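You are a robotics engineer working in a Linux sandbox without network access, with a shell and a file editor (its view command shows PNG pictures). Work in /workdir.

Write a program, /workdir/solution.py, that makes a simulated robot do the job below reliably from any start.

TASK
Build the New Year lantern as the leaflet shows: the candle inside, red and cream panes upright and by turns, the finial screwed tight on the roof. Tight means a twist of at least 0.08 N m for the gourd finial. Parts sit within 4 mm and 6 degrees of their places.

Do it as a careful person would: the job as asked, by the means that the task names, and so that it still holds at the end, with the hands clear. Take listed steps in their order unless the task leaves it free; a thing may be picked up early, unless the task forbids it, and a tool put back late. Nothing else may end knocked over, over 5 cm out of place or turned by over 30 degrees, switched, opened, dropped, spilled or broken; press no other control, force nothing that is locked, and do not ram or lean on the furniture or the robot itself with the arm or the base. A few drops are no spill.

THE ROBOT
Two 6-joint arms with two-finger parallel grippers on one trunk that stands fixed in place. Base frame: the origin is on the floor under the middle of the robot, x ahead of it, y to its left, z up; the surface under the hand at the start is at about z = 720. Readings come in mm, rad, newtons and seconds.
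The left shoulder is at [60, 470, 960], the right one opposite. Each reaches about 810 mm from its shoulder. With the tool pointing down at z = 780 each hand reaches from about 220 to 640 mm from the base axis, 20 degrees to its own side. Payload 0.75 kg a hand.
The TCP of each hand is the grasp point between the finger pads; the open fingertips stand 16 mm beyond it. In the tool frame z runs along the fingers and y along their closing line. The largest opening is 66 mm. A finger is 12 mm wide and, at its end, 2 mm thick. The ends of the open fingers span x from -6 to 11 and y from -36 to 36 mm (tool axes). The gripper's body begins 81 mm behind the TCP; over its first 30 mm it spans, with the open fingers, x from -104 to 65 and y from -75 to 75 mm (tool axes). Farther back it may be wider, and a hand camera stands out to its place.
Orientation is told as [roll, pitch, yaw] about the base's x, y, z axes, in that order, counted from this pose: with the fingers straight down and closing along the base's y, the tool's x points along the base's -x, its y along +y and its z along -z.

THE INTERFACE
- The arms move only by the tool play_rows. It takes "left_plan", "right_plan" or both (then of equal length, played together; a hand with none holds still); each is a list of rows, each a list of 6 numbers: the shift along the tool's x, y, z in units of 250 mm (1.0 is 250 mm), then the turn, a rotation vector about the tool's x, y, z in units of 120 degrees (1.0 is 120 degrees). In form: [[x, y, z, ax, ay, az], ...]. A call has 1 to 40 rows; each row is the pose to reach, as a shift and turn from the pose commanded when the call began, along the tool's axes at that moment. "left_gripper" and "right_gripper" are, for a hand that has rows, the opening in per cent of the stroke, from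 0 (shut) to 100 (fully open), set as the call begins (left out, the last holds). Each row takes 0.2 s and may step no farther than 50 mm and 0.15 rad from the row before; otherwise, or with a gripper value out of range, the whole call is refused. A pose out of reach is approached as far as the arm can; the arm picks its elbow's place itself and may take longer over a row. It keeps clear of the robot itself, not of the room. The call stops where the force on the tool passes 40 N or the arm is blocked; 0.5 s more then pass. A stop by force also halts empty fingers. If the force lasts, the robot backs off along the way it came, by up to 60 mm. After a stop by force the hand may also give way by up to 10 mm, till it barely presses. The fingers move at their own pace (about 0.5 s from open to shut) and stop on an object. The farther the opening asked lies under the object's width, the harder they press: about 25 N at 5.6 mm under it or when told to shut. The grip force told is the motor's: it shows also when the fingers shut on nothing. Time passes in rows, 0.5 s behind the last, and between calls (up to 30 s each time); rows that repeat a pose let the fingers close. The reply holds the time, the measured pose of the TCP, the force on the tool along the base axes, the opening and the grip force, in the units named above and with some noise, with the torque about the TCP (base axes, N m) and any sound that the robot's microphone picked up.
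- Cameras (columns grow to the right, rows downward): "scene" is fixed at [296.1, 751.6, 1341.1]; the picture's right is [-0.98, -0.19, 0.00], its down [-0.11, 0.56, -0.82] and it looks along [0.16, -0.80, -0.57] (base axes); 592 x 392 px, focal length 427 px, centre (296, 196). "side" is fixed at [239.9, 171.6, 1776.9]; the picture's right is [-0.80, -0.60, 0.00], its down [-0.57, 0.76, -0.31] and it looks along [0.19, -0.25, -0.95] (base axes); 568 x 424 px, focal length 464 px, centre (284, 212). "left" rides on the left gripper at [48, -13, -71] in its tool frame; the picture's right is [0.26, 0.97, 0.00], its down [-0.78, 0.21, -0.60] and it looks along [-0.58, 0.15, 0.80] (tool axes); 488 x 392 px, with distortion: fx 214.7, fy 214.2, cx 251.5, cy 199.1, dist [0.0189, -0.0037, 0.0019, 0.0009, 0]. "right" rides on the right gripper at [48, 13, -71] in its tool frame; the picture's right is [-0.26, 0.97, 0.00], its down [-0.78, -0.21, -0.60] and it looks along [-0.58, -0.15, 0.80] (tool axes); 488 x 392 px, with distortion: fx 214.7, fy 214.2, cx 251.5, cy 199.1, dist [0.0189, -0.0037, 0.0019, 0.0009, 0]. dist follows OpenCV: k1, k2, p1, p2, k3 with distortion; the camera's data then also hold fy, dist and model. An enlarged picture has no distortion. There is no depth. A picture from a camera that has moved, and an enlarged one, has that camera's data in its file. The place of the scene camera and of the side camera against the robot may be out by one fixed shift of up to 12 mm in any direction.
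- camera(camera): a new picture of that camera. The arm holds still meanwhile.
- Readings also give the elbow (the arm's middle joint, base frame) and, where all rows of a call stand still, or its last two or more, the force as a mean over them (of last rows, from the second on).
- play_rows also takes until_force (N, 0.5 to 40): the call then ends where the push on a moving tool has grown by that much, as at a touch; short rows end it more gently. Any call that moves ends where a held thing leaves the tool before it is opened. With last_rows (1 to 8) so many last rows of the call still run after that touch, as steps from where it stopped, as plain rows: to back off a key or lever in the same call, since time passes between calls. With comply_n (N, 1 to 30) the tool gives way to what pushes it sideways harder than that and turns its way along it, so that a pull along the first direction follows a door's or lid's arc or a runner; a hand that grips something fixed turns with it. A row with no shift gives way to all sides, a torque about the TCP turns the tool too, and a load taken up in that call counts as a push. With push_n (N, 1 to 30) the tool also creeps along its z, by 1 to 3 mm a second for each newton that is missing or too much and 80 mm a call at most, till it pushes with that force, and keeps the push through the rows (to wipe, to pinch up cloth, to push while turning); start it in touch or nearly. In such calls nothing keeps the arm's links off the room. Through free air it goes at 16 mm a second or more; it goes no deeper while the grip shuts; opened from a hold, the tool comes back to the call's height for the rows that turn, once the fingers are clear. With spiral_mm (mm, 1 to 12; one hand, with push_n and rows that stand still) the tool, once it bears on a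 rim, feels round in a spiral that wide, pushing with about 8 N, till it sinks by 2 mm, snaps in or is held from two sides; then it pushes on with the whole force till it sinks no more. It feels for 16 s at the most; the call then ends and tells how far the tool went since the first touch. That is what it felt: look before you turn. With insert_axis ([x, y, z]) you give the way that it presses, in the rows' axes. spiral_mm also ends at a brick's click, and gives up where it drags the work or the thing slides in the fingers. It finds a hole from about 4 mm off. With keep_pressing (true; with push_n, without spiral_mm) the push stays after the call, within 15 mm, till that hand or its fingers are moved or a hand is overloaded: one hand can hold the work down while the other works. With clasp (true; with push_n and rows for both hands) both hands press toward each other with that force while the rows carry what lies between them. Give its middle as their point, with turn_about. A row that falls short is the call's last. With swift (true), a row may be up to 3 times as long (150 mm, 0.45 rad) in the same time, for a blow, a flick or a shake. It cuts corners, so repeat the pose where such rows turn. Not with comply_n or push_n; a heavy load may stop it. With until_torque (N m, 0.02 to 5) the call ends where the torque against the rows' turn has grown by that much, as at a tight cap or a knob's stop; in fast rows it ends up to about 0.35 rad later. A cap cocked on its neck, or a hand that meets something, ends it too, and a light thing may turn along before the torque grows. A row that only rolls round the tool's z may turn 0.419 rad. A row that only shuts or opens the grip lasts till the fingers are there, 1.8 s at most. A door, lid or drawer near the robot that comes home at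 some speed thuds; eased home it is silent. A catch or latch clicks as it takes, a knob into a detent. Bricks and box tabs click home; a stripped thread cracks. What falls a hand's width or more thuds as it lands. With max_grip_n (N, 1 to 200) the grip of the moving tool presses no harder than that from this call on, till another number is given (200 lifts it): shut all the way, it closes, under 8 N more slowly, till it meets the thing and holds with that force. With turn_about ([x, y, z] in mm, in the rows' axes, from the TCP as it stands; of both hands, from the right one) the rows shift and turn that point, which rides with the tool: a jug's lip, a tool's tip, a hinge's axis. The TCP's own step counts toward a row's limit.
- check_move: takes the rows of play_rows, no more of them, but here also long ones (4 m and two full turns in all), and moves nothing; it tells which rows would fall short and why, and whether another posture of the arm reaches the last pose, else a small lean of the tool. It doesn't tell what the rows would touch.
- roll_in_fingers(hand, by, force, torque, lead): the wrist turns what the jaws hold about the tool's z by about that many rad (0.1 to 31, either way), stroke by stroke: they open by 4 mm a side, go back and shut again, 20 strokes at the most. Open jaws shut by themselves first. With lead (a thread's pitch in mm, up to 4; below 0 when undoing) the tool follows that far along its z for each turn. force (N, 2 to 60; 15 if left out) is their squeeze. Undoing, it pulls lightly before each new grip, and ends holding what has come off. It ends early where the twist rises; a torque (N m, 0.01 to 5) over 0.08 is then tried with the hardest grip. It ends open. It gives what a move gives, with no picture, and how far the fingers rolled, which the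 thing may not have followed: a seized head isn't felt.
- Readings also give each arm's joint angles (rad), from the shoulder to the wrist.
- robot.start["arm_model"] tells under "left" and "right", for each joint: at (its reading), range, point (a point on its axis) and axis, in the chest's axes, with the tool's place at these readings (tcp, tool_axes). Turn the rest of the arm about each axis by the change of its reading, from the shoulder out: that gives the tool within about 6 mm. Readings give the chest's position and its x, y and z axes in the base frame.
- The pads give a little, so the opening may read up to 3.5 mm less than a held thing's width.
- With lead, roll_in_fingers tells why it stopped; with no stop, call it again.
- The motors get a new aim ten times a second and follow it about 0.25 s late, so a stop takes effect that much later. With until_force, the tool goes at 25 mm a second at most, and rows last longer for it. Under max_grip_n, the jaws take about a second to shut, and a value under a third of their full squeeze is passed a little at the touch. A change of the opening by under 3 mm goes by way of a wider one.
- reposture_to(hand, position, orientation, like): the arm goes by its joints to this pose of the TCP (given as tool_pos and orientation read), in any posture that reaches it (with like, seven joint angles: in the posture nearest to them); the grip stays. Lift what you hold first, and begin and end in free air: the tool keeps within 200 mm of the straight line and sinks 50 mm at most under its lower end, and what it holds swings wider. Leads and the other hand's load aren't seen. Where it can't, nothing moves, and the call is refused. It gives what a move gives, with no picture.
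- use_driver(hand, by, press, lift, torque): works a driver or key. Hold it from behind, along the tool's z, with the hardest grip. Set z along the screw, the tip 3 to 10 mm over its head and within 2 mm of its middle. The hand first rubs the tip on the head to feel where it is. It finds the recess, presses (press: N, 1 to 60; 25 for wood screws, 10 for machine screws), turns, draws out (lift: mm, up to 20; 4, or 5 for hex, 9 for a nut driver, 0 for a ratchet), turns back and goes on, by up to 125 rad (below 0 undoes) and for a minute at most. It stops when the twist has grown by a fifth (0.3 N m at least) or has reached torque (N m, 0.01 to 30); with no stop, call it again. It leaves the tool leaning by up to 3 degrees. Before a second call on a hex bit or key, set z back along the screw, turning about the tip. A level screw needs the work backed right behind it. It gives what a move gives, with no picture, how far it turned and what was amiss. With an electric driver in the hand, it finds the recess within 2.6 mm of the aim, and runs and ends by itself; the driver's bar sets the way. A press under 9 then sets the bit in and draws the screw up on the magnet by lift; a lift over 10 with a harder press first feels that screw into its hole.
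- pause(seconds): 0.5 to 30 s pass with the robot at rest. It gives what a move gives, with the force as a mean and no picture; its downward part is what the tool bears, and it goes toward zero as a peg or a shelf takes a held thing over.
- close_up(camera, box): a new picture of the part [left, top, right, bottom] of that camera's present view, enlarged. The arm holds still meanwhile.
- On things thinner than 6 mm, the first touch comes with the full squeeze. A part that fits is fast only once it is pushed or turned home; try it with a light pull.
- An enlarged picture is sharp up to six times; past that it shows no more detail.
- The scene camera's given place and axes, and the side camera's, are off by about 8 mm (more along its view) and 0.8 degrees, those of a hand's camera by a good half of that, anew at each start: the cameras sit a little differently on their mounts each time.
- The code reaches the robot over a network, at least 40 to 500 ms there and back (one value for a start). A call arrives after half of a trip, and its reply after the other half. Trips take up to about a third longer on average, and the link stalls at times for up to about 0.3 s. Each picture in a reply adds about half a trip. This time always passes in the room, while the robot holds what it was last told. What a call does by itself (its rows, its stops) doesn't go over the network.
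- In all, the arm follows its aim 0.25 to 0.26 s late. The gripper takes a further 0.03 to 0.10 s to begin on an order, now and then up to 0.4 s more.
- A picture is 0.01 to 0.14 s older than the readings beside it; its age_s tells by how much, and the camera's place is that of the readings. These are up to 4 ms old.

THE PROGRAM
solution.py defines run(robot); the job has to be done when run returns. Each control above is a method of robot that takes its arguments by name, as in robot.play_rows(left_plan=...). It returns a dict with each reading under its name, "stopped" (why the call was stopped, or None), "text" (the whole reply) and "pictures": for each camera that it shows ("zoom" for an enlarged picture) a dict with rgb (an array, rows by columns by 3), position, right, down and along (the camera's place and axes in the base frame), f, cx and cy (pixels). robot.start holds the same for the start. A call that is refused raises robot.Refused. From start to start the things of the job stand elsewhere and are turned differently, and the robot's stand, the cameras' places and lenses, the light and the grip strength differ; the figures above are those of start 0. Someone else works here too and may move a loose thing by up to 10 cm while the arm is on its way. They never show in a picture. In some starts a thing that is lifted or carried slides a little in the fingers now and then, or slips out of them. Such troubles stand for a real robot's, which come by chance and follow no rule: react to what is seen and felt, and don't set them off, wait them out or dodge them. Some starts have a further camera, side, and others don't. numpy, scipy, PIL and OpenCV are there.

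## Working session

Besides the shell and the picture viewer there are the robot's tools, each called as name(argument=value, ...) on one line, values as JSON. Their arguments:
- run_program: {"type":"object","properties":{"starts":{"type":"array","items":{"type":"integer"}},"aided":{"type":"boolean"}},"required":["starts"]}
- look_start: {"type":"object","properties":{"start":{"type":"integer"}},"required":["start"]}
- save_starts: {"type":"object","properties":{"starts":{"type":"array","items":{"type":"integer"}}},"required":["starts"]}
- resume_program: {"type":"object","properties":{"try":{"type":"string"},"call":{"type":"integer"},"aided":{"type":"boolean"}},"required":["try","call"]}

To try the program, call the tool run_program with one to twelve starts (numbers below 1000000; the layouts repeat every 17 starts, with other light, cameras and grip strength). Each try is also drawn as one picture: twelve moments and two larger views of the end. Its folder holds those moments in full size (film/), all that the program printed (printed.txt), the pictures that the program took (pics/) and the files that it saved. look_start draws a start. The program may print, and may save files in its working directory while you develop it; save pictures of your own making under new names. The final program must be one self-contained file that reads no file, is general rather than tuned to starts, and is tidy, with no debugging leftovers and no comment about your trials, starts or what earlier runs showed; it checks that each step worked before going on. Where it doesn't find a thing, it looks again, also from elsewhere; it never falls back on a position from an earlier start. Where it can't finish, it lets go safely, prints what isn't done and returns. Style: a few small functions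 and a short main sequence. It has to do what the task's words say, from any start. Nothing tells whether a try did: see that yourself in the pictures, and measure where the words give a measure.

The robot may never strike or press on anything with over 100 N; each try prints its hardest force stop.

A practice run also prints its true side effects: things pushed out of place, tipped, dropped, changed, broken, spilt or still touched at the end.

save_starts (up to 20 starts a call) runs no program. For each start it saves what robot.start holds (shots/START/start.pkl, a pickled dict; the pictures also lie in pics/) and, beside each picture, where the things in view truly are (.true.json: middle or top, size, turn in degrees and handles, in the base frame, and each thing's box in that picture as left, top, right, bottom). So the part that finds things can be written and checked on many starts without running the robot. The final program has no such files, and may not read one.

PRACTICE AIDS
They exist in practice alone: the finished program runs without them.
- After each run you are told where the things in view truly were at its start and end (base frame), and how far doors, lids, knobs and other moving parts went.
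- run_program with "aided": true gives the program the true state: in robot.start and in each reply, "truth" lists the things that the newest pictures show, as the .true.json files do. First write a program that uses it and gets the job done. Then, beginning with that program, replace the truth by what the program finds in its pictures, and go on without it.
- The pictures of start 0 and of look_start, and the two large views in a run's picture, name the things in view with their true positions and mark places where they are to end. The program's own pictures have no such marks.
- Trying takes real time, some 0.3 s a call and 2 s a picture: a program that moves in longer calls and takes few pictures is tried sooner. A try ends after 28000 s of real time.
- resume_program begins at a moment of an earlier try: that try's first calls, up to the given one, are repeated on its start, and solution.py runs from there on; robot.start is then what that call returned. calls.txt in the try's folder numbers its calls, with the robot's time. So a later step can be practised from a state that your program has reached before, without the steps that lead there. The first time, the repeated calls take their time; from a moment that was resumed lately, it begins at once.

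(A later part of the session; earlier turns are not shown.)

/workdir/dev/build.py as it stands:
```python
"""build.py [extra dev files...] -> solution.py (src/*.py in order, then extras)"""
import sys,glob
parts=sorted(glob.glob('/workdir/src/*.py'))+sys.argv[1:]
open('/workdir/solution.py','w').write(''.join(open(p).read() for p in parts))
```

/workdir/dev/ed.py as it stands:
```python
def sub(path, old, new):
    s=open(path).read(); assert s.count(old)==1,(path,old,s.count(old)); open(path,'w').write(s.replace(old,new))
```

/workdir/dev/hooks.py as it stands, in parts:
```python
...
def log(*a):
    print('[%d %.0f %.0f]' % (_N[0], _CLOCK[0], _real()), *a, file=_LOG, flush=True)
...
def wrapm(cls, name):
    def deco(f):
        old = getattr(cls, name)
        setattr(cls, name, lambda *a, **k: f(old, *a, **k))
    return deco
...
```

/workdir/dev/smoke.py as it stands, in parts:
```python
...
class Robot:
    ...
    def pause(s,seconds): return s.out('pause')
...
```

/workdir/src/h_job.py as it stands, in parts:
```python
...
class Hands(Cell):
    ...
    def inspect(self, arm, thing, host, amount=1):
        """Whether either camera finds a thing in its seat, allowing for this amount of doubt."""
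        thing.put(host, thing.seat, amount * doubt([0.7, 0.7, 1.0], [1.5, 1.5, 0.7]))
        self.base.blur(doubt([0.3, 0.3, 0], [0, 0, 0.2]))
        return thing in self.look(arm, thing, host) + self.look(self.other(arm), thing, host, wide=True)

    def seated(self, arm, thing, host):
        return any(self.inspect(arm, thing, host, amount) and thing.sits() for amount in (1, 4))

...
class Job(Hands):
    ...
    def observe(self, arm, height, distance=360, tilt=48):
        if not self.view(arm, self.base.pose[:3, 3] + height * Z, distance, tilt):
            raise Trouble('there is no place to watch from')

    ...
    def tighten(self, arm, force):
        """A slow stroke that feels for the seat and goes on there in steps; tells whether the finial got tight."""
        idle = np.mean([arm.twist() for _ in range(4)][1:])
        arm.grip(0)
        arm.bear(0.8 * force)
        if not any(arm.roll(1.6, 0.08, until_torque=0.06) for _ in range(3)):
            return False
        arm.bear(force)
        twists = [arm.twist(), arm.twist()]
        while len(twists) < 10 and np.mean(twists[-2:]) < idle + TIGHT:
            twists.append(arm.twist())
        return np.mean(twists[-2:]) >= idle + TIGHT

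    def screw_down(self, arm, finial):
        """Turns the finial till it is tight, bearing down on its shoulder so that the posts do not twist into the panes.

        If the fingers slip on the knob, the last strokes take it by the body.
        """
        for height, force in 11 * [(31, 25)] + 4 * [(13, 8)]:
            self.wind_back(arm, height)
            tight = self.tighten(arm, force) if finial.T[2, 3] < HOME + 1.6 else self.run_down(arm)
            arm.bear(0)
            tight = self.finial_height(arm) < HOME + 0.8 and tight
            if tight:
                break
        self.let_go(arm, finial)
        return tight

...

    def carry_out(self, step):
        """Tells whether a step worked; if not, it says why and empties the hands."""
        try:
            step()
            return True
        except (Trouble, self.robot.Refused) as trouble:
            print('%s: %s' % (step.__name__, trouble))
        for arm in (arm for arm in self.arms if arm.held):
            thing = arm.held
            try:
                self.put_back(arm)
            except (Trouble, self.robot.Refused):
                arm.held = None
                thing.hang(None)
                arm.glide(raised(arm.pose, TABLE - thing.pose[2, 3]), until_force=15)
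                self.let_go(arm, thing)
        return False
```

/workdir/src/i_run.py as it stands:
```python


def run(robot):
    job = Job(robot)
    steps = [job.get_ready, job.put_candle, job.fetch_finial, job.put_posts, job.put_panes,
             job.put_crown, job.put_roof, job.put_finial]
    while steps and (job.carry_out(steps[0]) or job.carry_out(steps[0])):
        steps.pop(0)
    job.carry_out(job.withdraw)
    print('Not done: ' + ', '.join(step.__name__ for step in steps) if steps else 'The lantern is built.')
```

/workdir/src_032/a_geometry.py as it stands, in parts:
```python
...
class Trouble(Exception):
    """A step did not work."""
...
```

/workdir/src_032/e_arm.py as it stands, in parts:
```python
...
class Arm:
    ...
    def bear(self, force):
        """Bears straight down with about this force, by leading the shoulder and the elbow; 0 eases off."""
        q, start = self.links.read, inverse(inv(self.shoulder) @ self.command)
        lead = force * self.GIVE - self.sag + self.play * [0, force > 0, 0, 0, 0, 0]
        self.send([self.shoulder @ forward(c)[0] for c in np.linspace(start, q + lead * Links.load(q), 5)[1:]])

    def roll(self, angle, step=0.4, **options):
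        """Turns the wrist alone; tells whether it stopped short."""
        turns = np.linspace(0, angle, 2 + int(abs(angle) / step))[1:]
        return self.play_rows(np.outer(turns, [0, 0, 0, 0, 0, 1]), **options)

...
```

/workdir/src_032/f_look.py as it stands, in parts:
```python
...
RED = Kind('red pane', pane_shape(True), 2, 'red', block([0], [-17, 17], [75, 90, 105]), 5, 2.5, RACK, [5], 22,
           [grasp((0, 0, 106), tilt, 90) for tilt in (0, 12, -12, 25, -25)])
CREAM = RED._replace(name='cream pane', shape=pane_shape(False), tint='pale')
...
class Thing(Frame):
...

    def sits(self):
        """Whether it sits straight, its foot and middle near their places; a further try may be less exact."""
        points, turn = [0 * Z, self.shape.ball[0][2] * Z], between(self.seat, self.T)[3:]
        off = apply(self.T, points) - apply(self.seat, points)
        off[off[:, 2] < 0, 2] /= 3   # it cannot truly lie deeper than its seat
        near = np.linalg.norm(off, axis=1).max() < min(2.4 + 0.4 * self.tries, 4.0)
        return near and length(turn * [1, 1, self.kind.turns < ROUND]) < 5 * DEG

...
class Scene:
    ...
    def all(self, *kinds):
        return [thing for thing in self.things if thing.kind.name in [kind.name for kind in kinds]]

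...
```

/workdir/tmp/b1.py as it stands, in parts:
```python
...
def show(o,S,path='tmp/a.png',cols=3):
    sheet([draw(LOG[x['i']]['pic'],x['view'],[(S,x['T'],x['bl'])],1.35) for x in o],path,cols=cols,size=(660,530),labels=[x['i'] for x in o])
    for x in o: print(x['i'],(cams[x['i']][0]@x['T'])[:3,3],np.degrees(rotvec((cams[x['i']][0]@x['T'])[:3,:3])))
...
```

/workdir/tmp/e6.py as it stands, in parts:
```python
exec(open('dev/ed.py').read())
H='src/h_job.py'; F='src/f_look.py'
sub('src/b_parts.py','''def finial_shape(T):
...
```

```bash
cd /workdir; cp -r src src_034; python3 - <<'E'
exec(open('dev/ed.py').read())
sub('src/e_arm.py', '''    def roll(self, angle, step=0.4, **options):''', '''    def press(self, force):
        """Bears down harder by steps, till the readings show this force; gives what they show."""
        for share in np.linspace(0.65, 1.35, 7):
            self.bear(share * force)
            felt = self.robot.pause(seconds=0.5)[self.side + '_ft_force'][2]
            if felt > force:
                break
        return felt

    def roll(self, angle, step=0.4, **options):''')
sub('src/h_job.py', '''        if not any(arm.roll(1.6, 0.08, until_torque=0.06) for _ in range(3)):
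            return False
        arm.bear(force)
''', '''        if not any(arm.roll(1.6, 0.08, until_torque=0.06) for _ in range(3)) or arm.press(force) < 0.7 * force:
            return False
''')
sub('src/h_job.py', '''11 * [(31, 25)]''', '''11 * [(31, 26)]''')
sub('src/h_job.py', '''        arm.bear(0.8 * force)''', '''        arm.bear(0.75 * force)''')
sub('src/h_job.py', '''    def carry_out(self, step):''', '''    def check_lantern(self):
        """Looks from both sides whether the panes in view still stand in their places."""
        for arm in self.arms:
            self.observe(arm, 80, 380)
        for pane in self.all(RED, CREAM):
            if not self.seated(self.right, pane, self.base) and self.inspect(self.right, pane, self.base, 4) and not pane.sits(4.0):
                raise Trouble('a pane has tipped over')

    def carry_out(self, step):''')
sub('src/f_look.py', '''    def sits(self):''', '''    def sits(self, slack=2.4):''')
sub('src/f_look.py', '''min(2.4 + 0.4 * self.tries, 4.0)''', '''min(slack + 0.4 * self.tries, 4.0)''')
sub('src/i_run.py', '''job.put_roof, job.put_finial]''', '''job.put_roof, job.put_finial, job.check_lantern]''')
E
cat >> dev/hooks.py <<'E'
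@wrapm(Arm, 'press')
def _(old, a, force):
    r = old(a, force); log('    PRESS', force, 'felt', r); return r
E
cat dev/smoke.py | head -60; grep -a "right_ft_force\|mean" runs/034_start62/log.txt | head -3; cat dev/t_plan.py | head -70
```

```text
"""smoke.py N: runs /workdir/solution.py against a kinematic fake robot with perfect vision"""
import os,sys,glob,json,pickle
os.makedirs('/workdir/tmp/t',exist_ok=True); os.chdir('/workdir/tmp/t')
exec(compile(open('/workdir/solution.py').read(),'solution.py','exec'))
n=int(sys.argv[1]); TT={}
for f in glob.glob(f'/workdir/shots/{n}/pics/*.true.json'):
    for t in json.load(open(f))['things']: TT[tuple(t['centre'])]=t
TT=list(TT.values()); JOB=[None]; CALLS={}
class Robot:
    Refused=KeyError
    start=pickle.load(open(f'/workdir/shots/{n}/start.pkl','rb'))
    def __init__(s):
        s.r={k:v for k,v in s.start.items() if k!='pictures'}; s.r.update(text='',stopped=None,truth=TT); s.cmd={}
    def out(s,name): CALLS[name]=CALLS.get(name,0)+1; return dict(s.r)
    def put(s,side):
        arm=getattr(JOB[0],side); q=inverse(inv(arm.shoulder)@s.cmd[side]); q=q+Arm.SAG*Links.load(q); T=arm.shoulder@forward(q)[0]
        s.r[side+'_tool_pos']=T[:3,3].tolist(); s.r[side+'_orientation']=Rotation.from_matrix((T@inv(DOWN))[:3,:3]).as_euler('xyz').tolist()
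    def reposture_to(s,hand,position,orientation,like):
        s.cmd[hand]=pose(position,Rotation.from_euler('xyz',orientation).as_matrix())@DOWN; s.put(hand); return s.out('repo')
    def play_rows(s,**k):
        side='left' if 'left_plan' in k else 'right'; json.dumps(k); rows=np.array(k[side+'_plan'])*np.repeat([250,120*DEG],3); assert 0<len(rows)<=40
        s.cmd[side]=s.cmd[side]@nudge(rows[-1]); s.put(side); g=k.get(side+'_gripper'); J=JOB[0]; arm=getattr(J,side)
        if g is not None: s.r[side+'_grip_width']=g*.66 if g else min(J.things,key=lambda t:length(apply(t.pose,t.shape.ball[0])-arm.pose[:3,3])-t.shape.ball[1]*(t is J.base and not J.candle.done)*.5 if not hasattr(arm,'want') else t is not arm.want).kind.widths[0]-1
        if len(rows)==1 and abs(rows[0][5]-0.03)<1e-6 and s.r[side+'_grip_width']<30 and J.finial.T[2,3]<70.2: s.r['right_wrist_torque']=[0,0,.3]
        else: s.r['right_wrist_torque']=[0,0,0.]
        if J.finial.parent is J.roof and rows[-1][5]>1.5 and s.r[side+'_grip_width']<30:
            J.finial.T[2,3]=max(J.finial.T[2,3]-rows[-1][5]/6.28,69.8)
            if J.finial.T[2,3]<69.9: s.cmd[side]=s.cmd[side]@turned(-1); s.put(side); return dict(s.out('rows'),stopped='torque')
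        return s.out('rows')
    def pause(s,seconds): return s.out('pause')
    def camera(s,camera): return s.out('cam')
_init=Job.__init__
def init(s,robot):
    _init(s,robot); JOB[0]=s; tt=list(TT); y0=np.mean([x['centre'][1] for x in TT if 'post' in x['name']])-315
    for t in s.things:
        if t.kind is FINIAL: t.expect(pose((680,y0+220,722)),1,1); continue
        m=next(x for x in tt if all(w in x['name'] for w in t.kind.name.split())); tt.remove(m)
        t.expect(pose((*m['centre'][:2],m['centre'][2]-m['size'][2]/2))@turned((m['yaw']+90*('pane' in m['name']))*DEG),1,1)
Job.__init__=init
_take=Hands.take
def take(s,arm,t,*a): arm.want=t; return _take(s,arm,t,*a)
Hands.take=take
Arm.PLAY=Arm.PLAY*0.01
FAIL=[int(a) for a in sys.argv[2:]]; LOOKS=[0]
def look(s,arm,t,*a,**k):
    LOOKS[0]+=1; return [] if FAIL and FAIL[0]<=LOOKS[0]<FAIL[1] else [t,*a]
Scene.look=look; Scene.look_at_fingers=lambda s,a:True
def search(s,arm,kinds):
    for t in s.all(*kinds): t.found=True
Scene.search=search
run(Robot()); print(CALLS,LOOKS)
"""offline planning on all layouts with a perfect robot: t_plan.py [-v] [site=x,y] [base=x,y] [fin=x,y] N..."""
import sys,glob,pickle,time,json
for p in sorted(glob.glob('/workdir/src/*.py')): exec(open(p).read())
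np.set_printoptions(precision=2,suppress=True,linewidth=200)
V='-v' in sys.argv
OPT={a.split('=')[0]:eval(a.split('=')[1]) for a in sys.argv[1:] if '=' in a}
if 'site' in OPT: SITE[:2,3]=OPT['site']
def truth(n):
    out={}
    for f in glob.glob(f'/workdir/shots/{n}/pics/*.true.json'):
        for t in json.load(open(f))['things']: out[tuple(t['centre'])]=t
    return list(out.values())
ROWS=[0]; WORST={}
def follow(s,path,opening=None,free=True,**k):
    bad=[q for q in path if not(q[1]<1.41 and 0.25<q[2]<2.65 and abs(q[3])<3 and 0.1<q[4]<2.15 and abs(q[5])<2.95)]
    if bad: print('   LIMIT',s.side,s.held and s.held.kind.name,len(bad),bad[len(bad)//2])
    ROWS[0]+=len(path)+5
    s.links.read=s.links.reading(path[-1])
    if opening is not None: s.width=opening
Arm.follow=follow; Arm.anchor=lambda s:None
Arm.roll=Arm.bear=lambda *a,**k:None; Job.screw_down=lambda *a:True
def grip(s,o,**k): s.width=o if o else s.want
Arm.grip=grip
Scene.look=lambda s,arm,t,*a,**k:[t,*a]; Scene.look_at_fingers=lambda s,a:True
def search(s,arm,kinds):
    for t in s.all(*kinds): t.found=True
Scene.search=search
ot=Hands.take
def take(s,arm,t,plan,*a,**k):
    arm.want=t.kind.widths[0]-1
    if plan.cost<np.inf:
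        WORST[t.kind.name]=max(WORST.get(t.kind.name,0),plan.cost); G=plan.grasp
        if V or plan.cost>3 or t.kind in (BASE,FINIAL): print('   grasp',arm.side,t.kind.name,t.pose[:2,3].round(),'->',plan.goal[:2,3].round(),'cost %.2f'%plan.cost,'tilt %.0f z %.0f'%(180-lean(G)/DEG,apply(G,PAD)[2]),'q',arm.joints(t.pose@G),arm.joints(plan.goal@G),'gap %.0f %.0f'%(s.gaps(arm,t.pose@G,t.kind.opening,t).min(),s.gaps(arm,plan.goal@G,t.kind.opening,t).min()))
    return ot(s,arm,t,plan,*a,**k)
Hands.take=take
otr=Cell.travel
def tr(s,arm,B,*a,**k):
    t=time.time(); r=ROWS[0]; otr(s,arm,B,*a,**k)
    if arm.held: WORST['near '+arm.held.kind.name]=min(WORST.get('near '+arm.held.kind.name,99),s.gaps(arm,B,loaded=True)[-6:-4].min())
    if V or time.time()-t>6: print('      travel',arm.side,B[:3,3].round(),'rows',ROWS[0]-r,'q',arm.links.read,'cpu %.1f'%(time.time()-t))
Cell.travel=tr
FIN={0:(666,114),1:(662,192),2:(743,245),4:(670,263),5:(758,294),6:(669,62),7:(677,220),9:(745,267),10:(681,193),12:(674,161),13:(672,75),15:(675,170),16:(675,257)}
STEPS=OPT.get('steps') or ['get_ready','draw_base_near','put_candle','fetch_finial','put_posts','put_panes','put_crown','put_roof','put_finial','withdraw']
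for n in [int(a) for a in sys.argv[1:] if a.isdigit()]:
    class R: start=pickle.load(open(f'/workdir/shots/{n}/start.pkl','rb')); Refused=KeyError
    J=Job(R); tt=truth(n); ROWS[0]=0; t0=time.time(); WORST.clear()
    for t in J.things:
        if t.kind is FINIAL:
            y0=np.mean([x['centre'][1] for x in truth(n) if 'post' in x['name']])-315; t.expect(pose((*OPT.get('fin',FIN.get(n,(680,y0+220))),722)),1,1); continue
        m=next(x for x in tt if all(w in x['name'] for w in t.kind.name.split())); tt.remove(m)
        if t.kind is BASE and 'base' in OPT: m['centre'][:2]=OPT['base']
        t.expect(pose((*m['centre'][:2],m['centre'][2]-m['size'][2]/2))@turned((m['yaw']+90*('pane' in m['name']))*DEG),1,1)
    try:
        for step in STEPS:
            if V: print(step)
            getattr(J,step)()
        print(n,'ok rows',ROWS[0],'cpu %.0f'%(time.time()-t0),{k:round(float(v),1) for k,v in WORST.items()})
    except Trouble as e: print(n,'TROUBLE',step,e)
```

```bash
cd /workdir; sed -i "s/    def pause(s,seconds): return s.out('pause')/    def pause(s,seconds): return dict(s.out('pause'),right_ft_force=[0,0,30.])/" dev/smoke.py; python3 dev/build.py && python3 dev/smoke.py 3; cat > solution.py <<'E'
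def run(robot):
    for _ in range(3):
        r = robot.pause(seconds=0.5)
        print({k: v for k, v in r.items() if 'force' in k})
E
```

```text
The lantern is built.
{'repo': 3, 'rows': 300, 'pause': 31} [236]
```

resume_program(try="034_start60", call=1)

```text
start 60: the program ran to its end; ended at 5 s after 3 calls; force stops 0; side effects: none; picture: runs/035_start60/film.png
truly, at the start (base frame, mm): lantern base middle [350.0, 5.0, 739.0], turned 100.0 degrees; lantern post middle [450.0, 415.0, 798.0], turned -90.0 degrees; lantern post middle [450.0, 375.0, 798.0], turned -90.0 degrees; lantern post middle [450.0, 335.0, 798.0], turned -90.0 degrees; lantern post middle [450.0, 295.0, 798.0], turned -90.0 degrees; lantern post middle [450.0, 255.0, 798.0], turned -90.0 degrees; lantern post middle [450.0, 215.0, 798.0], turned -90.0 degrees; lantern crown middle [605.0, 345.0, 742.0], turned -90.0 degrees; battery candle middle [520.0, 220.0, 761.0], turned -90.0 degrees; red lantern pane middle [442.0, -233.0, 787.0], turned -90.0 degrees; cream lantern pane middle [442.0, -397.0, 787.0], turned -90.0 degrees; red lantern pane middle [442.0, -315.0, 787.0], turned -90.0 degrees; cream lantern pane middle [495.0, -233.0, 787.0], turned -90.0 degrees; red lantern pane middle [501.0, -397.0, 787.0], turned -90.0 degrees; cream lantern pane middle [495.0, -315.0, 787.0], turned -90.0 degrees; lantern roof middle [616.0, -315.0, 765.0], turned -90.0 degrees
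truly, at the end (base frame, mm): lantern base middle [350.0, 5.0, 739.0], turned 100.0 degrees; lantern post middle [450.0, 415.0, 798.0], turned -90.0 degrees; lantern post middle [450.0, 375.0, 798.0], turned -90.0 degrees; lantern post middle [450.0, 335.0, 798.0], turned -90.0 degrees; lantern post middle [450.0, 295.0, 798.0], turned -90.0 degrees; lantern post middle [450.0, 255.0, 798.0], turned -90.0 degrees; lantern post middle [450.0, 215.0, 798.0], turned -90.0 degrees; lantern crown middle [605.0, 345.0, 742.0], turned -90.0 degrees; battery candle middle [520.0, 220.0, 761.0], turned -90.0 degrees; red lantern pane middle [442.0, -233.0, 787.0], turned -90.0 degrees; cream lantern pane middle [442.0, -397.0, 787.0], turned -90.0 degrees; red lantern pane middle [442.0, -315.0, 787.0], turned -90.0 degrees; cream lantern pane middle [495.0, -233.0, 787.0], turned -90.0 degrees; red lantern pane middle [501.0, -397.0, 787.0], turned -90.0 degrees; cream lantern pane middle [495.0, -315.0, 787.0], turned -90.0 degrees; lantern roof middle [616.0, -315.0, 765.0], turned -90.0 degrees
{'left_ft_force': [3.3, -6.1, 2.4], 'left_mean force': [3.91, -5.76, 2.49], 'left_finger_force': 0.0, 'right_ft_force': [-3.5, -3.0, -2.4], 'right_mean force': [-3.69, -3.47, -2.81], 'right_finger_force': 0.0}
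{'left_ft_force': [3.7, -4.1, 1.3], 'left_mean force': [3.49, -5.57, 2.34], 'left_finger_force': 0.1, 'right_ft_force': [-3.8, -3.4, -1.9], 'right_mean force': [-3.31, -2.88, -2.27], 'right_finger_force': 0.2}
{'left_ft_force': [3.2, -4.5, 1.9], 'left_mean force': [3.27, -4.92, 1.84], 'left_finger_force': 0.0, 'right_ft_force': [-3.1, -2.8, -1.5], 'right_mean force': [-2.78, -2.87, -1.91], 'right_finger_force': 0.1}
```

```bash
cd /workdir; sed -i "s/\[self.side + '_ft_force'\]\[2\]/[self.side + '_mean force'][2]/" src/e_arm.py; grep -n "mean force" src/e_arm.py; sed -i "s/return dict(s.out('pause'),right_ft_force=\[0,0,30.\])/return {**s.out('pause'),'right_mean force':[0,0,30.]}/" dev/smoke.py; python3 dev/build.py dev/hooks.py dev/x_main.py && python3 dev/smoke.py 3; grep -a "PRESS\|STEP check" tmp/t/log.txt
```

```text
215:            felt = self.robot.pause(seconds=0.5)[self.side + '_mean force'][2]
The lantern is built.
{'repo': 3, 'rows': 300, 'cam': 10, 'pause': 31} [236]
[325 0 34]     PRESS 26 felt 30.0
[338 0 34] STEP check_lantern
```

run_program(starts=[70,71,72,73,74,75,76,77,78,79,80,81])

```text
start 70: the program ran to its end; ended at 1292 s after 668 calls; force stops 0; side effects: none; picture: runs/036_start70/film.png
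truly, at the start (base frame, mm): lantern base middle [535.0, 0.0, 739.0], turned -90.0 degrees; lantern post middle [450.0, 415.0, 798.0], turned -90.0 degrees; lantern post middle [450.0, 375.0, 798.0], turned -90.0 degrees; lantern post middle [450.0, 335.0, 798.0], turned -90.0 degrees; lantern post middle [450.0, 295.0, 798.0], turned -90.0 degrees; lantern post middle [450.0, 255.0, 798.0], turned -90.0 degrees; lantern post middle [450.0, 215.0, 798.0], turned -90.0 degrees; lantern crown middle [605.0, 345.0, 742.0], turned -90.0 degrees; battery candle middle [520.0, 220.0, 761.0], turned -90.0 degrees; red lantern pane middle [442.0, -233.0, 787.0], turned -90.0 degrees; cream lantern pane middle [442.0, -397.0, 787.0], turned -90.0 degrees; red lantern pane middle [442.0, -315.0, 787.0], turned -90.0 degrees; cream lantern pane middle [495.0, -233.0, 787.0], turned -90.0 degrees; red lantern pane middle [495.0, -397.0, 787.0], turned -90.0 degrees; cream lantern pane middle [495.0, -315.0, 787.0], turned -90.0 degrees; lantern roof middle [626.0, -337.0, 765.0], turned -87.0 degrees
truly, at the end (base frame, mm): lantern base middle [290.0, -77.0, 739.0], turned 16.0 degrees; lantern post middle [240.0, -28.0, 813.0], turned -121.0 degrees; lantern post middle [307.0, -10.0, 813.0], turned 179.0 degrees; lantern post middle [222.0, -96.0, 813.0], turned 151.0 degrees; lantern post middle [357.0, -58.0, 813.0], turned 163.0 degrees; lantern post middle [272.0, -145.0, 813.0], turned 150.0 degrees; lantern post middle [340.0, -126.0, 813.0], turned 179.0 degrees; lantern crown middle [289.0, -78.0, 877.0], turned -105.0 degrees; battery candle middle [290.0, -76.0, 776.0], turned -29.0 degrees; red lantern pane middle [332.0, -34.0, 802.0], turned -44.0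 degrees; cream lantern pane middle [349.0, -92.0, 802.0], turned -104.0 degrees; red lantern pane middle [231.0, -63.0, 802.0], turned -104.0 degrees; cream lantern pane middle [273.0, -19.0, 802.0], turned -164.0 degrees; red lantern pane middle [306.0, -136.0, 802.0], turned -164.0 degrees; cream lantern pane middle [247.0, -120.0, 802.0], turned -44.0 degrees; lantern roof middle [289.0, -78.0, 918.0], turned -45.0 degrees
The lantern is built.

start 71: the program ran to its end; ended at 1298 s after 622 calls; force stops 0; side effects: none; picture: runs/036_start71/film.png
truly, at the start (base frame, mm): lantern base middle [535.0, -50.0, 739.0], turned -90.0 degrees; lantern post middle [450.0, 365.0, 798.0], turned -90.0 degrees; lantern post middle [450.0, 325.0, 798.0], turned -90.0 degrees; lantern post middle [450.0, 285.0, 798.0], turned -90.0 degrees; lantern post middle [450.0, 245.0, 798.0], turned -90.0 degrees; lantern post middle [450.0, 205.0, 798.0], turned -90.0 degrees; lantern post middle [450.0, 165.0, 798.0], turned -90.0 degrees; lantern crown middle [605.0, 295.0, 742.0], turned -90.0 degrees; battery candle middle [520.0, 170.0, 761.0], turned -90.0 degrees; red lantern pane middle [442.0, -283.0, 787.0], turned -90.0 degrees; cream lantern pane middle [442.0, -447.0, 787.0], turned -90.0 degrees; red lantern pane middle [442.0, -365.0, 787.0], turned -90.0 degrees; cream lantern pane middle [495.0, -283.0, 787.0], turned -90.0 degrees; red lantern pane middle [495.0, -447.0, 787.0], turned -90.0 degrees; cream lantern pane middle [495.0, -365.0, 787.0], turned -90.0 degrees; lantern roof middle [638.0, -375.0, 765.0], turned -95.0 degrees
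truly, at the end (base frame, mm): lantern base middle [292.0, -75.0, 739.0], turned -14.0 degrees; lantern post middle [272.0, -7.0, 813.0], turned -166.0 degrees; lantern post middle [224.0, -58.0, 813.0], turned 134.0 degrees; lantern post middle [341.0, -24.0, 813.0], turned 165.0 degrees; lantern post middle [243.0, -125.0, 813.0], turned 149.0 degrees; lantern post middle [360.0, -92.0, 813.0], turned 166.0 degrees; lantern post middle [311.0, -142.0, 813.0], turned 151.0 degrees; lantern crown middle [292.0, -74.0, 877.0], turned -135.0 degrees; battery candle middle [293.0, -74.0, 776.0], turned -59.0 degrees; red lantern pane middle [351.0, -59.0, 802.0], turned -74.0 degrees; cream lantern pane middle [335.0, -117.0, 802.0], turned -134.0 degrees; red lantern pane middle [248.0, -33.0, 802.0], turned -134.0 degrees; cream lantern pane middle [306.0, -16.0, 802.0], turned 166.0 degrees; red lantern pane middle [277.0, -134.0, 802.0], turned 166.0 degrees; cream lantern pane middle [234.0, -92.0, 802.0], turned -74.0 degrees; lantern roof middle [292.0, -75.0, 918.0], turned -14.0 degrees
The lantern is built.

start 72: the program ran to its end; ended at 1197 s after 709 calls; force stops 0; side effects: none; picture: runs/036_start72/film.png
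truly, at the start (base frame, mm): lantern base middle [535.0, 50.0, 739.0], turned -90.0 degrees; lantern post middle [450.0, 465.0, 798.0], turned -90.0 degrees; lantern post middle [450.0, 425.0, 798.0], turned -90.0 degrees; lantern post middle [450.0, 385.0, 798.0], turned -90.0 degrees; lantern post middle [450.0, 345.0, 798.0], turned -90.0 degrees; lantern post middle [450.0, 305.0, 798.0], turned -90.0 degrees; lantern post middle [450.0, 265.0, 798.0], turned -90.0 degrees; lantern crown middle [710.0, 403.0, 739.0], turned -161.0 degrees; battery candle middle [520.0, 270.0, 761.0], turned -90.0 degrees; red lantern pane middle [442.0, -183.0, 787.0], turned -90.0 degrees; cream lantern pane middle [442.0, -347.0, 787.0], turned -90.0 degrees; red lantern pane middle [442.0, -265.0, 787.0], turned -90.0 degrees; cream lantern pane middle [495.0, -183.0, 787.0], turned -90.0 degrees; red lantern pane middle [495.0, -347.0, 787.0], turned -90.0 degrees; cream lantern pane middle [495.0, -265.0, 787.0], turned -90.0 degrees; lantern roof middle [642.0, -327.0, 765.0], turned 16.0 degrees
truly, at the end (base frame, mm): lantern base middle [295.0, -68.0, 739.0], turned -119.0 degrees; lantern post middle [259.0, -8.0, 813.0], turned 143.0 degrees; lantern post middle [329.0, -7.0, 813.0], turned 166.0 degrees; lantern post middle [225.0, -70.0, 813.0], turned 137.0 degrees; lantern post middle [365.0, -68.0, 813.0], turned 166.0 degrees; lantern post middle [261.0, -130.0, 813.0], turned 151.0 degrees; lantern post middle [331.0, -129.0, 813.0], turned 166.0 degrees; lantern crown middle [295.0, -69.0, 877.0], turned 121.0 degrees; battery candle middle [295.0, -69.0, 776.0], turned -14.0 degrees; red lantern pane middle [348.0, -38.0, 802.0], turned -59.0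 degrees; cream lantern pane middle [348.0, -99.0, 802.0], turned -119.0 degrees; red lantern pane middle [242.0, -39.0, 802.0], turned -119.0 degrees; cream lantern pane middle [293.0, -8.0, 802.0], turned -179.0 degrees; red lantern pane middle [295.0, -130.0, 802.0], turned -179.0 degrees; cream lantern pane middle [243.0, -98.0, 802.0], turned -59.0 degrees; lantern roof middle [294.0, -70.0, 918.0], turned 61.0 degrees
The lantern is built.

start 73: the program ran to its end; ended at 1227 s after 718 calls; force stops 0; side effects: none; picture: runs/036_start73/film.png
truly, at the start (base frame, mm): lantern base middle [334.0, 12.0, 739.0], turned 84.0 degrees; lantern post middle [450.0, 415.0, 798.0], turned -90.0 degrees; lantern post middle [450.0, 375.0, 798.0], turned -90.0 degrees; lantern post middle [450.0, 335.0, 798.0], turned -90.0 degrees; lantern post middle [450.0, 295.0, 798.0], turned -90.0 degrees; lantern post middle [450.0, 255.0, 798.0], turned -90.0 degrees; lantern post middle [450.0, 215.0, 798.0], turned -90.0 degrees; lantern crown middle [605.0, 345.0, 742.0], turned -90.0 degrees; battery candle middle [520.0, 220.0, 761.0], turned -90.0 degrees; red lantern pane middle [442.0, -233.0, 787.0], turned -90.0 degrees; cream lantern pane middle [442.0, -397.0, 787.0], turned -90.0 degrees; red lantern pane middle [442.0, -315.0, 787.0], turned -90.0 degrees; cream lantern pane middle [495.0, -233.0, 787.0], turned -90.0 degrees; red lantern pane middle [495.0, -397.0, 787.0], turned -90.0 degrees; cream lantern pane middle [495.0, -315.0, 787.0], turned -90.0 degrees; lantern roof middle [623.0, -354.0, 765.0], turned -85.0 degrees
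truly, at the end (base frame, mm): lantern base middle [293.0, -76.0, 739.0], turned 89.0 degrees; lantern post middle [294.0, -6.0, 813.0], turned -175.0 degrees; lantern post middle [233.0, -40.0, 813.0], turned 149.0 degrees; lantern post middle [354.0, -42.0, 813.0], turned 163.0 degrees; lantern post middle [232.0, -110.0, 813.0], turned 156.0 degrees; lantern post middle [353.0, -112.0, 813.0], turned 179.0 degrees; lantern post middle [292.0, -146.0, 813.0], turned 156.0 degrees; lantern crown middle [292.0, -77.0, 877.0], turned -91.0 degrees; battery candle middle [293.0, -77.0, 776.0], turned -30.0 degrees; red lantern pane middle [325.0, -24.0, 802.0], turned 150.0 degrees; cream lantern pane middle [354.0, -76.0, 802.0], turned -91.0 degrees; red lantern pane middle [323.0, -128.0, 802.0], turned -150.0 degrees; cream lantern pane middle [264.0, -23.0, 802.0], turned -150.0 degrees; red lantern pane middle [232.0, -74.0, 802.0], turned -91.0 degrees; cream lantern pane middle [263.0, -128.0, 802.0], turned -31.0 degrees; lantern roof middle [292.0, -77.0, 918.0], turned -31.0 degrees
FIND AGAIN finial16 487
The lantern is built.

start 74: the program ran to its end; ended at 1195 s after 712 calls; force stops 0; side effects: none; picture: runs/036_start74/film.png
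truly, at the start (base frame, mm): lantern base middle [535.0, -50.0, 739.0], turned -90.0 degrees; lantern post middle [450.0, 365.0, 798.0], turned -90.0 degrees; lantern post middle [450.0, 325.0, 798.0], turned -90.0 degrees; lantern post middle [450.0, 285.0, 798.0], turned -90.0 degrees; lantern post middle [450.0, 245.0, 798.0], turned -90.0 degrees; lantern post middle [450.0, 205.0, 798.0], turned -90.0 degrees; lantern post middle [450.0, 165.0, 798.0], turned -90.0 degrees; lantern crown middle [673.0, 359.0, 739.0], turned -101.0 degrees; battery candle middle [520.0, 170.0, 761.0], turned -90.0 degrees; red lantern pane middle [442.0, -283.0, 787.0], turned -90.0 degrees; cream lantern pane middle [442.0, -447.0, 787.0], turned -90.0 degrees; red lantern pane middle [442.0, -365.0, 787.0], turned -90.0 degrees; cream lantern pane middle [495.0, -283.0, 787.0], turned -90.0 degrees; red lantern pane middle [501.0, -447.0, 787.0], turned -90.0 degrees; cream lantern pane middle [495.0, -365.0, 787.0], turned -90.0 degrees; lantern roof middle [616.0, -365.0, 765.0], turned -90.0 degrees
truly, at the end (base frame, mm): lantern base middle [289.0, -70.0, 739.0], turned -30.0 degrees; lantern post middle [289.0, 0.0, 813.0], turned -136.0 degrees; lantern post middle [228.0, -35.0, 813.0], turned 150.0 degrees; lantern post middle [349.0, -35.0, 813.0], turned 166.0 degrees; lantern post middle [228.0, -105.0, 813.0], turned 159.0 degrees; lantern post middle [349.0, -105.0, 813.0], turned 164.0 degrees; lantern post middle [289.0, -140.0, 813.0], turned 147.0 degrees; lantern crown middle [288.0, -71.0, 877.0], turned 150.0 degrees; battery candle middle [289.0, -71.0, 776.0], turned -60.0 degrees; red lantern pane middle [258.0, -17.0, 802.0], turned -150.0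 degrees; cream lantern pane middle [228.0, -70.0, 802.0], turned -90.0 degrees; red lantern pane middle [350.0, -70.0, 802.0], turned -90.0 degrees; cream lantern pane middle [319.0, -18.0, 802.0], turned 151.0 degrees; red lantern pane middle [258.0, -122.0, 802.0], turned -30.0 degrees; cream lantern pane middle [318.0, -122.0, 802.0], turned -150.0 degrees; lantern roof middle [287.0, -71.0, 918.0], turned -30.0 degrees
FIND AGAIN roof15 477
The lantern is built.

start 75: the program ran to its end; ended at 1299 s after 696 calls; force stops 0; side effects: none; picture: runs/036_start75/film.png
truly, at the start (base frame, mm): lantern base middle [339.0, 9.0, 739.0], turned -38.0 degrees; lantern post middle [450.0, 415.0, 798.0], turned -90.0 degrees; lantern post middle [450.0, 375.0, 798.0], turned -90.0 degrees; lantern post middle [450.0, 335.0, 798.0], turned -90.0 degrees; lantern post middle [450.0, 295.0, 798.0], turned -90.0 degrees; lantern post middle [450.0, 255.0, 798.0], turned -90.0 degrees; lantern post middle [450.0, 215.0, 798.0], turned -90.0 degrees; lantern crown middle [664.0, 374.0, 741.0], turned 82.0 degrees; battery candle middle [520.0, 220.0, 761.0], turned -90.0 degrees; red lantern pane middle [442.0, -233.0, 787.0], turned -90.0 degrees; cream lantern pane middle [442.0, -397.0, 787.0], turned -90.0 degrees; red lantern pane middle [442.0, -315.0, 787.0], turned -90.0 degrees; cream lantern pane middle [495.0, -233.0, 787.0], turned -90.0 degrees; red lantern pane middle [495.0, -397.0, 787.0], turned -90.0 degrees; cream lantern pane middle [495.0, -315.0, 787.0], turned -90.0 degrees; lantern roof middle [638.0, -346.0, 765.0], turned 154.0 degrees
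truly, at the end (base frame, mm): lantern base middle [283.0, -75.0, 739.0], turned -31.0 degrees; lantern post middle [285.0, -5.0, 813.0], turned -168.0 degrees; lantern post middle [224.0, -38.0, 813.0], turned 136.0 degrees; lantern post middle [345.0, -41.0, 813.0], turned 163.0 degrees; lantern post middle [222.0, -109.0, 813.0], turned 157.0 degrees; lantern post middle [343.0, -111.0, 813.0], turned 162.0 degrees; lantern post middle [282.0, -145.0, 813.0], turned 143.0 degrees; lantern crown middle [283.0, -76.0, 877.0], turned 28.0 degrees; battery candle middle [283.0, -76.0, 776.0], turned -31.0 degrees; red lantern pane middle [315.0, -24.0, 802.0], turned 149.0 degrees; cream lantern pane middle [344.0, -77.0, 802.0], turned -91.0 degrees; red lantern pane middle [223.0, -73.0, 802.0], turned -91.0 degrees; cream lantern pane middle [254.0, -22.0, 802.0], turned -151.0 degrees; red lantern pane middle [312.0, -128.0, 802.0], turned -151.0 degrees; cream lantern pane middle [251.0, -126.0, 802.0], turned -31.0 degrees; lantern roof middle [283.0, -77.0, 918.0], turned -152.0 degrees
The lantern is built.

start 76: the program ran to its end; ended at 1221 s after 700 calls; force stops 0; side effects: none; picture: runs/036_start76/film.png
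truly, at the start (base frame, mm): lantern base middle [535.0, 50.0, 739.0], turned -90.0 degrees; lantern post middle [450.0, 465.0, 798.0], turned -90.0 degrees; lantern post middle [450.0, 425.0, 798.0], turned -90.0 degrees; lantern post middle [450.0, 385.0, 798.0], turned -90.0 degrees; lantern post middle [450.0, 345.0, 798.0], turned -90.0 degrees; lantern post middle [450.0, 305.0, 798.0], turned -90.0 degrees; lantern post middle [450.0, 265.0, 798.0], turned -90.0 degrees; lantern crown middle [605.0, 395.0, 742.0], turned -90.0 degrees; battery candle middle [520.0, 270.0, 761.0], turned -90.0 degrees; red lantern pane middle [442.0, -183.0, 787.0], turned -90.0 degrees; cream lantern pane middle [442.0, -347.0, 787.0], turned -90.0 degrees; red lantern pane middle [442.0, -265.0, 787.0], turned -90.0 degrees; cream lantern pane middle [495.0, -183.0, 787.0], turned -90.0 degrees; red lantern pane middle [495.0, -347.0, 787.0], turned -90.0 degrees; cream lantern pane middle [495.0, -265.0, 787.0], turned -90.0 degrees; lantern roof middle [603.0, -321.0, 765.0], turned 93.0 degrees
truly, at the end (base frame, mm): lantern base middle [287.0, -71.0, 739.0], turned -120.0 degrees; lantern post middle [251.0, -11.0, 813.0], turned -165.0 degrees; lantern post middle [322.0, -10.0, 813.0], turned 163.0 degrees; lantern post middle [217.0, -72.0, 813.0], turned 105.0 degrees; lantern post middle [357.0, -71.0, 813.0], turned 166.0 degrees; lantern post middle [252.0, -132.0, 813.0], turned 135.0 degrees; lantern post middle [322.0, -132.0, 813.0], turned 163.0 degrees; lantern crown middle [286.0, -71.0, 877.0], turned -120.0 degrees; battery candle middle [287.0, -72.0, 776.0], turned -15.0 degrees; red lantern pane middle [340.0, -41.0, 802.0], turned -60.0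 degrees; cream lantern pane middle [340.0, -101.0, 802.0], turned -120.0 degrees; red lantern pane middle [234.0, -42.0, 802.0], turned -120.0 degrees; cream lantern pane middle [287.0, -11.0, 802.0], turned -180.0 degrees; red lantern pane middle [287.0, -132.0, 802.0], turned -180.0 degrees; cream lantern pane middle [235.0, -101.0, 802.0], turned -60.0 degrees; lantern roof middle [286.0, -71.0, 918.0], turned 120.0 degrees
The lantern is built.

start 77: the program ran to its end; ended at 1250 s after 702 calls; force stops 0; side effects: none; picture: runs/036_start77/film.png
truly, at the start (base frame, mm): lantern base middle [350.0, 5.0, 739.0], turned 100.0 degrees; lantern post middle [450.0, 415.0, 798.0], turned -90.0 degrees; lantern post middle [450.0, 375.0, 798.0], turned -90.0 degrees; lantern post middle [450.0, 335.0, 798.0], turned -90.0 degrees; lantern post middle [450.0, 295.0, 798.0], turned -90.0 degrees; lantern post middle [450.0, 255.0, 798.0], turned -90.0 degrees; lantern post middle [450.0, 215.0, 798.0], turned -90.0 degrees; lantern crown middle [605.0, 345.0, 742.0], turned -90.0 degrees; battery candle middle [520.0, 220.0, 761.0], turned -90.0 degrees; red lantern pane middle [442.0, -233.0, 787.0], turned -90.0 degrees; cream lantern pane middle [442.0, -397.0, 787.0], turned -90.0 degrees; red lantern pane middle [442.0, -315.0, 787.0], turned -90.0 degrees; cream lantern pane middle [495.0, -233.0, 787.0], turned -90.0 degrees; red lantern pane middle [501.0, -397.0, 787.0], turned -90.0 degrees; cream lantern pane middle [495.0, -315.0, 787.0], turned -90.0 degrees; lantern roof middle [616.0, -315.0, 765.0], turned -90.0 degrees
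truly, at the end (base frame, mm): lantern base middle [294.0, -77.0, 739.0], turned 45.0 degrees; lantern post middle [276.0, -9.0, 813.0], turned -125.0 degrees; lantern post middle [226.0, -59.0, 813.0], turned 149.0 degrees; lantern post middle [343.0, -27.0, 813.0], turned 163.0 degrees; lantern post middle [244.0, -126.0, 813.0], turned 134.0 degrees; lantern post middle [361.0, -95.0, 813.0], turned 157.0 degrees; lantern post middle [312.0, -144.0, 813.0], turned 149.0 degrees; lantern crown middle [293.0, -77.0, 877.0], turned -135.0 degrees; battery candle middle [294.0, -76.0, 776.0], turned -30.0 degrees; red lantern pane middle [353.0, -60.0, 802.0], turned -75.0 degrees; cream lantern pane middle [336.0, -120.0, 802.0], turned -135.0 degrees; red lantern pane middle [251.0, -34.0, 802.0], turned -135.0 degrees; cream lantern pane middle [309.0, -18.0, 802.0], turned 165.0 degrees; red lantern pane middle [278.0, -135.0, 802.0], turned 166.0 degrees; cream lantern pane middle [236.0, -92.0, 802.0], turned -75.0 degrees; lantern roof middle [293.0, -77.0, 918.0], turned -76.0 degrees
The lantern is built.

start 78: the program ran to its end; ended at 1194 s after 698 calls; force stops 0; side effects: none; picture: runs/036_start78/film.png
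truly, at the start (base frame, mm): lantern base middle [535.0, 50.0, 739.0], turned -90.0 degrees; lantern post middle [450.0, 465.0, 798.0], turned -90.0 degrees; lantern post middle [450.0, 425.0, 798.0], turned -90.0 degrees; lantern post middle [450.0, 385.0, 798.0], turned -90.0 degrees; lantern post middle [450.0, 345.0, 798.0], turned -90.0 degrees; lantern post middle [450.0, 305.0, 798.0], turned -90.0 degrees; lantern post middle [450.0, 265.0, 798.0], turned -90.0 degrees; lantern crown middle [605.0, 395.0, 742.0], turned -90.0 degrees; battery candle middle [520.0, 270.0, 761.0], turned -90.0 degrees; red lantern pane middle [442.0, -183.0, 787.0], turned -90.0 degrees; cream lantern pane middle [442.0, -347.0, 787.0], turned -90.0 degrees; red lantern pane middle [442.0, -265.0, 787.0], turned -90.0 degrees; cream lantern pane middle [495.0, -183.0, 787.0], turned -90.0 degrees; red lantern pane middle [495.0, -347.0, 787.0], turned -90.0 degrees; cream lantern pane middle [495.0, -265.0, 787.0], turned -90.0 degrees; lantern roof middle [643.0, -300.0, 765.0], turned 90.0 degrees
truly, at the end (base frame, mm): lantern base middle [294.0, -67.0, 739.0], turned -119.0 degrees; lantern post middle [258.0, -7.0, 813.0], turned -137.0 degrees; lantern post middle [328.0, -5.0, 813.0], turned 165.0 degrees; lantern post middle [224.0, -68.0, 813.0], turned 135.0 degrees; lantern post middle [364.0, -65.0, 813.0], turned 165.0 degrees; lantern post middle [261.0, -128.0, 813.0], turned 150.0 degrees; lantern post middle [330.0, -126.0, 813.0], turned 155.0 degrees; lantern crown middle [294.0, -67.0, 877.0], turned -119.0 degrees; battery candle middle [294.0, -67.0, 776.0], turned -14.0 degrees; red lantern pane middle [346.0, -35.0, 802.0], turned -59.0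 degrees; cream lantern pane middle [347.0, -97.0, 802.0], turned -118.0 degrees; red lantern pane middle [241.0, -37.0, 802.0], turned -119.0 degrees; cream lantern pane middle [293.0, -6.0, 802.0], turned -179.0 degrees; red lantern pane middle [296.0, -128.0, 802.0], turned -179.0 degrees; cream lantern pane middle [243.0, -98.0, 802.0], turned -58.0 degrees; lantern roof middle [294.0, -68.0, 918.0], turned 121.0 degrees
check_lantern: a pane has tipped over
The lantern is built.

start 79: the program ran to its end; ended at 1186 s after 685 calls; force stops 0; side effects: none; picture: runs/036_start79/film.png
truly, at the start (base frame, mm): lantern base middle [535.0, -50.0, 739.0], turned -90.0 degrees; lantern post middle [450.0, 365.0, 798.0], turned -90.0 degrees; lantern post middle [450.0, 325.0, 798.0], turned -90.0 degrees; lantern post middle [450.0, 285.0, 798.0], turned -90.0 degrees; lantern post middle [450.0, 245.0, 798.0], turned -90.0 degrees; lantern post middle [450.0, 205.0, 798.0], turned -90.0 degrees; lantern post middle [450.0, 165.0, 798.0], turned -90.0 degrees; lantern crown middle [605.0, 295.0, 742.0], turned -90.0 degrees; battery candle middle [520.0, 170.0, 761.0], turned -90.0 degrees; red lantern pane middle [442.0, -283.0, 787.0], turned -90.0 degrees; cream lantern pane middle [442.0, -447.0, 787.0], turned -90.0 degrees; red lantern pane middle [442.0, -365.0, 787.0], turned -90.0 degrees; cream lantern pane middle [495.0, -283.0, 787.0], turned -90.0 degrees; red lantern pane middle [501.0, -447.0, 787.0], turned -90.0 degrees; cream lantern pane middle [495.0, -365.0, 787.0], turned -90.0 degrees; lantern roof middle [616.0, -365.0, 765.0], turned -90.0 degrees
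truly, at the end (base frame, mm): lantern base middle [289.0, -75.0, 739.0], turned -30.0 degrees; lantern post middle [289.0, -5.0, 813.0], turned -165.0 degrees; lantern post middle [228.0, -40.0, 813.0], turned 133.0 degrees; lantern post middle [350.0, -40.0, 813.0], turned 151.0 degrees; lantern post middle [228.0, -110.0, 813.0], turned 133.0 degrees; lantern post middle [349.0, -111.0, 813.0], turned 165.0 degrees; lantern post middle [289.0, -145.0, 813.0], turned 162.0 degrees; lantern crown middle [289.0, -75.0, 877.0], turned -150.0 degrees; battery candle middle [289.0, -75.0, 776.0], turned -62.0 degrees; red lantern pane middle [350.0, -76.0, 802.0], turned -91.0 degrees; cream lantern pane middle [320.0, -128.0, 802.0], turned -150.0 degrees; red lantern pane middle [259.0, -23.0, 802.0], turned -150.0 degrees; cream lantern pane middle [319.0, -23.0, 802.0], turned 150.0 degrees; red lantern pane middle [258.0, -127.0, 802.0], turned -30.0 degrees; cream lantern pane middle [229.0, -76.0, 802.0], turned -90.0 degrees; lantern roof middle [288.0, -75.0, 918.0], turned -30.0 degrees
SLIPPED roof15 504
FIND AGAIN roof15 504
The lantern is built.

start 80: the program ran to its end; ended at 1291 s after 674 calls; force stops 0; side effects: none; picture: runs/036_start80/film.png
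truly, at the start (base frame, mm): lantern base middle [535.0, -50.0, 739.0], turned -90.0 degrees; lantern post middle [450.0, 365.0, 798.0], turned -90.0 degrees; lantern post middle [450.0, 325.0, 798.0], turned -90.0 degrees; lantern post middle [450.0, 285.0, 798.0], turned -90.0 degrees; lantern post middle [450.0, 245.0, 798.0], turned -90.0 degrees; lantern post middle [450.0, 205.0, 798.0], turned -90.0 degrees; lantern post middle [450.0, 165.0, 798.0], turned -90.0 degrees; lantern crown middle [605.0, 295.0, 742.0], turned -90.0 degrees; battery candle middle [520.0, 170.0, 761.0], turned -90.0 degrees; red lantern pane middle [442.0, -283.0, 787.0], turned -90.0 degrees; cream lantern pane middle [442.0, -447.0, 787.0], turned -90.0 degrees; red lantern pane middle [442.0, -365.0, 787.0], turned -90.0 degrees; cream lantern pane middle [495.0, -283.0, 787.0], turned -90.0 degrees; red lantern pane middle [501.0, -447.0, 787.0], turned -90.0 degrees; cream lantern pane middle [495.0, -365.0, 787.0], turned -90.0 degrees; lantern roof middle [616.0, -365.0, 765.0], turned -90.0 degrees
truly, at the end (base frame, mm): lantern base middle [291.0, -71.0, 739.0], turned -14.0 degrees; lantern post middle [272.0, -4.0, 813.0], turned -136.0 degrees; lantern post middle [223.0, -54.0, 813.0], turned 149.0 degrees; lantern post middle [340.0, -21.0, 813.0], turned 164.0 degrees; lantern post middle [242.0, -122.0, 813.0], turned 150.0 degrees; lantern post middle [359.0, -89.0, 813.0], turned 173.0 degrees; lantern post middle [310.0, -139.0, 813.0], turned 163.0 degrees; lantern crown middle [290.0, -72.0, 877.0], turned -135.0 degrees; battery candle middle [290.0, -72.0, 776.0], turned -60.0 degrees; red lantern pane middle [350.0, -55.0, 802.0], turned -74.0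 degrees; cream lantern pane middle [334.0, -113.0, 802.0], turned -134.0 degrees; red lantern pane middle [248.0, -29.0, 802.0], turned -134.0 degrees; cream lantern pane middle [306.0, -13.0, 802.0], turned 166.0 degrees; red lantern pane middle [276.0, -131.0, 802.0], turned 166.0 degrees; cream lantern pane middle [232.0, -87.0, 802.0], turned -74.0 degrees; lantern roof middle [290.0, -72.0, 918.0], turned -14.0 degrees
The lantern is built.

start 81: the program ran to its end; ended at 1165 s after 683 calls; force stops 0; side effects: none; picture: runs/036_start81/film.png
truly, at the start (base frame, mm): lantern base middle [535.0, 0.0, 739.0], turned -90.0 degrees; lantern post middle [450.0, 415.0, 798.0], turned -90.0 degrees; lantern post middle [450.0, 375.0, 798.0], turned -90.0 degrees; lantern post middle [450.0, 335.0, 798.0], turned -90.0 degrees; lantern post middle [450.0, 295.0, 798.0], turned -90.0 degrees; lantern post middle [450.0, 255.0, 798.0], turned -90.0 degrees; lantern post middle [450.0, 215.0, 798.0], turned -90.0 degrees; lantern crown middle [605.0, 345.0, 742.0], turned -90.0 degrees; battery candle middle [520.0, 220.0, 761.0], turned -90.0 degrees; red lantern pane middle [442.0, -233.0, 787.0], turned -90.0 degrees; cream lantern pane middle [442.0, -397.0, 787.0], turned -90.0 degrees; red lantern pane middle [442.0, -315.0, 787.0], turned -90.0 degrees; cream lantern pane middle [495.0, -233.0, 787.0], turned -90.0 degrees; red lantern pane middle [495.0, -397.0, 787.0], turned -90.0 degrees; cream lantern pane middle [495.0, -315.0, 787.0], turned -90.0 degrees; lantern roof middle [641.0, -328.0, 765.0], turned -172.0 degrees
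truly, at the end (base frame, mm): lantern base middle [289.0, -74.0, 739.0], turned 15.0 degrees; lantern post middle [240.0, -24.0, 813.0], turned -122.0 degrees; lantern post middle [307.0, -6.0, 813.0], turned 169.0 degrees; lantern post middle [222.0, -92.0, 813.0], turned 149.0 degrees; lantern post middle [357.0, -55.0, 813.0], turned 168.0 degrees; lantern post middle [272.0, -142.0, 813.0], turned 149.0 degrees; lantern post middle [339.0, -123.0, 813.0], turned 166.0 degrees; lantern crown middle [289.0, -74.0, 877.0], turned -105.0 degrees; battery candle middle [289.0, -75.0, 776.0], turned -30.0 degrees; red lantern pane middle [333.0, -31.0, 802.0], turned -45.0 degrees; cream lantern pane middle [348.0, -91.0, 802.0], turned -105.0 degrees; red lantern pane middle [232.0, -57.0, 802.0], turned -105.0 degrees; cream lantern pane middle [273.0, -15.0, 802.0], turned -165.0 degrees; red lantern pane middle [305.0, -132.0, 802.0], turned -165.0 degrees; cream lantern pane middle [247.0, -117.0, 802.0], turned -45.0 degrees; lantern roof middle [289.0, -75.0, 918.0], turned -105.0 degrees
The lantern is built.
```

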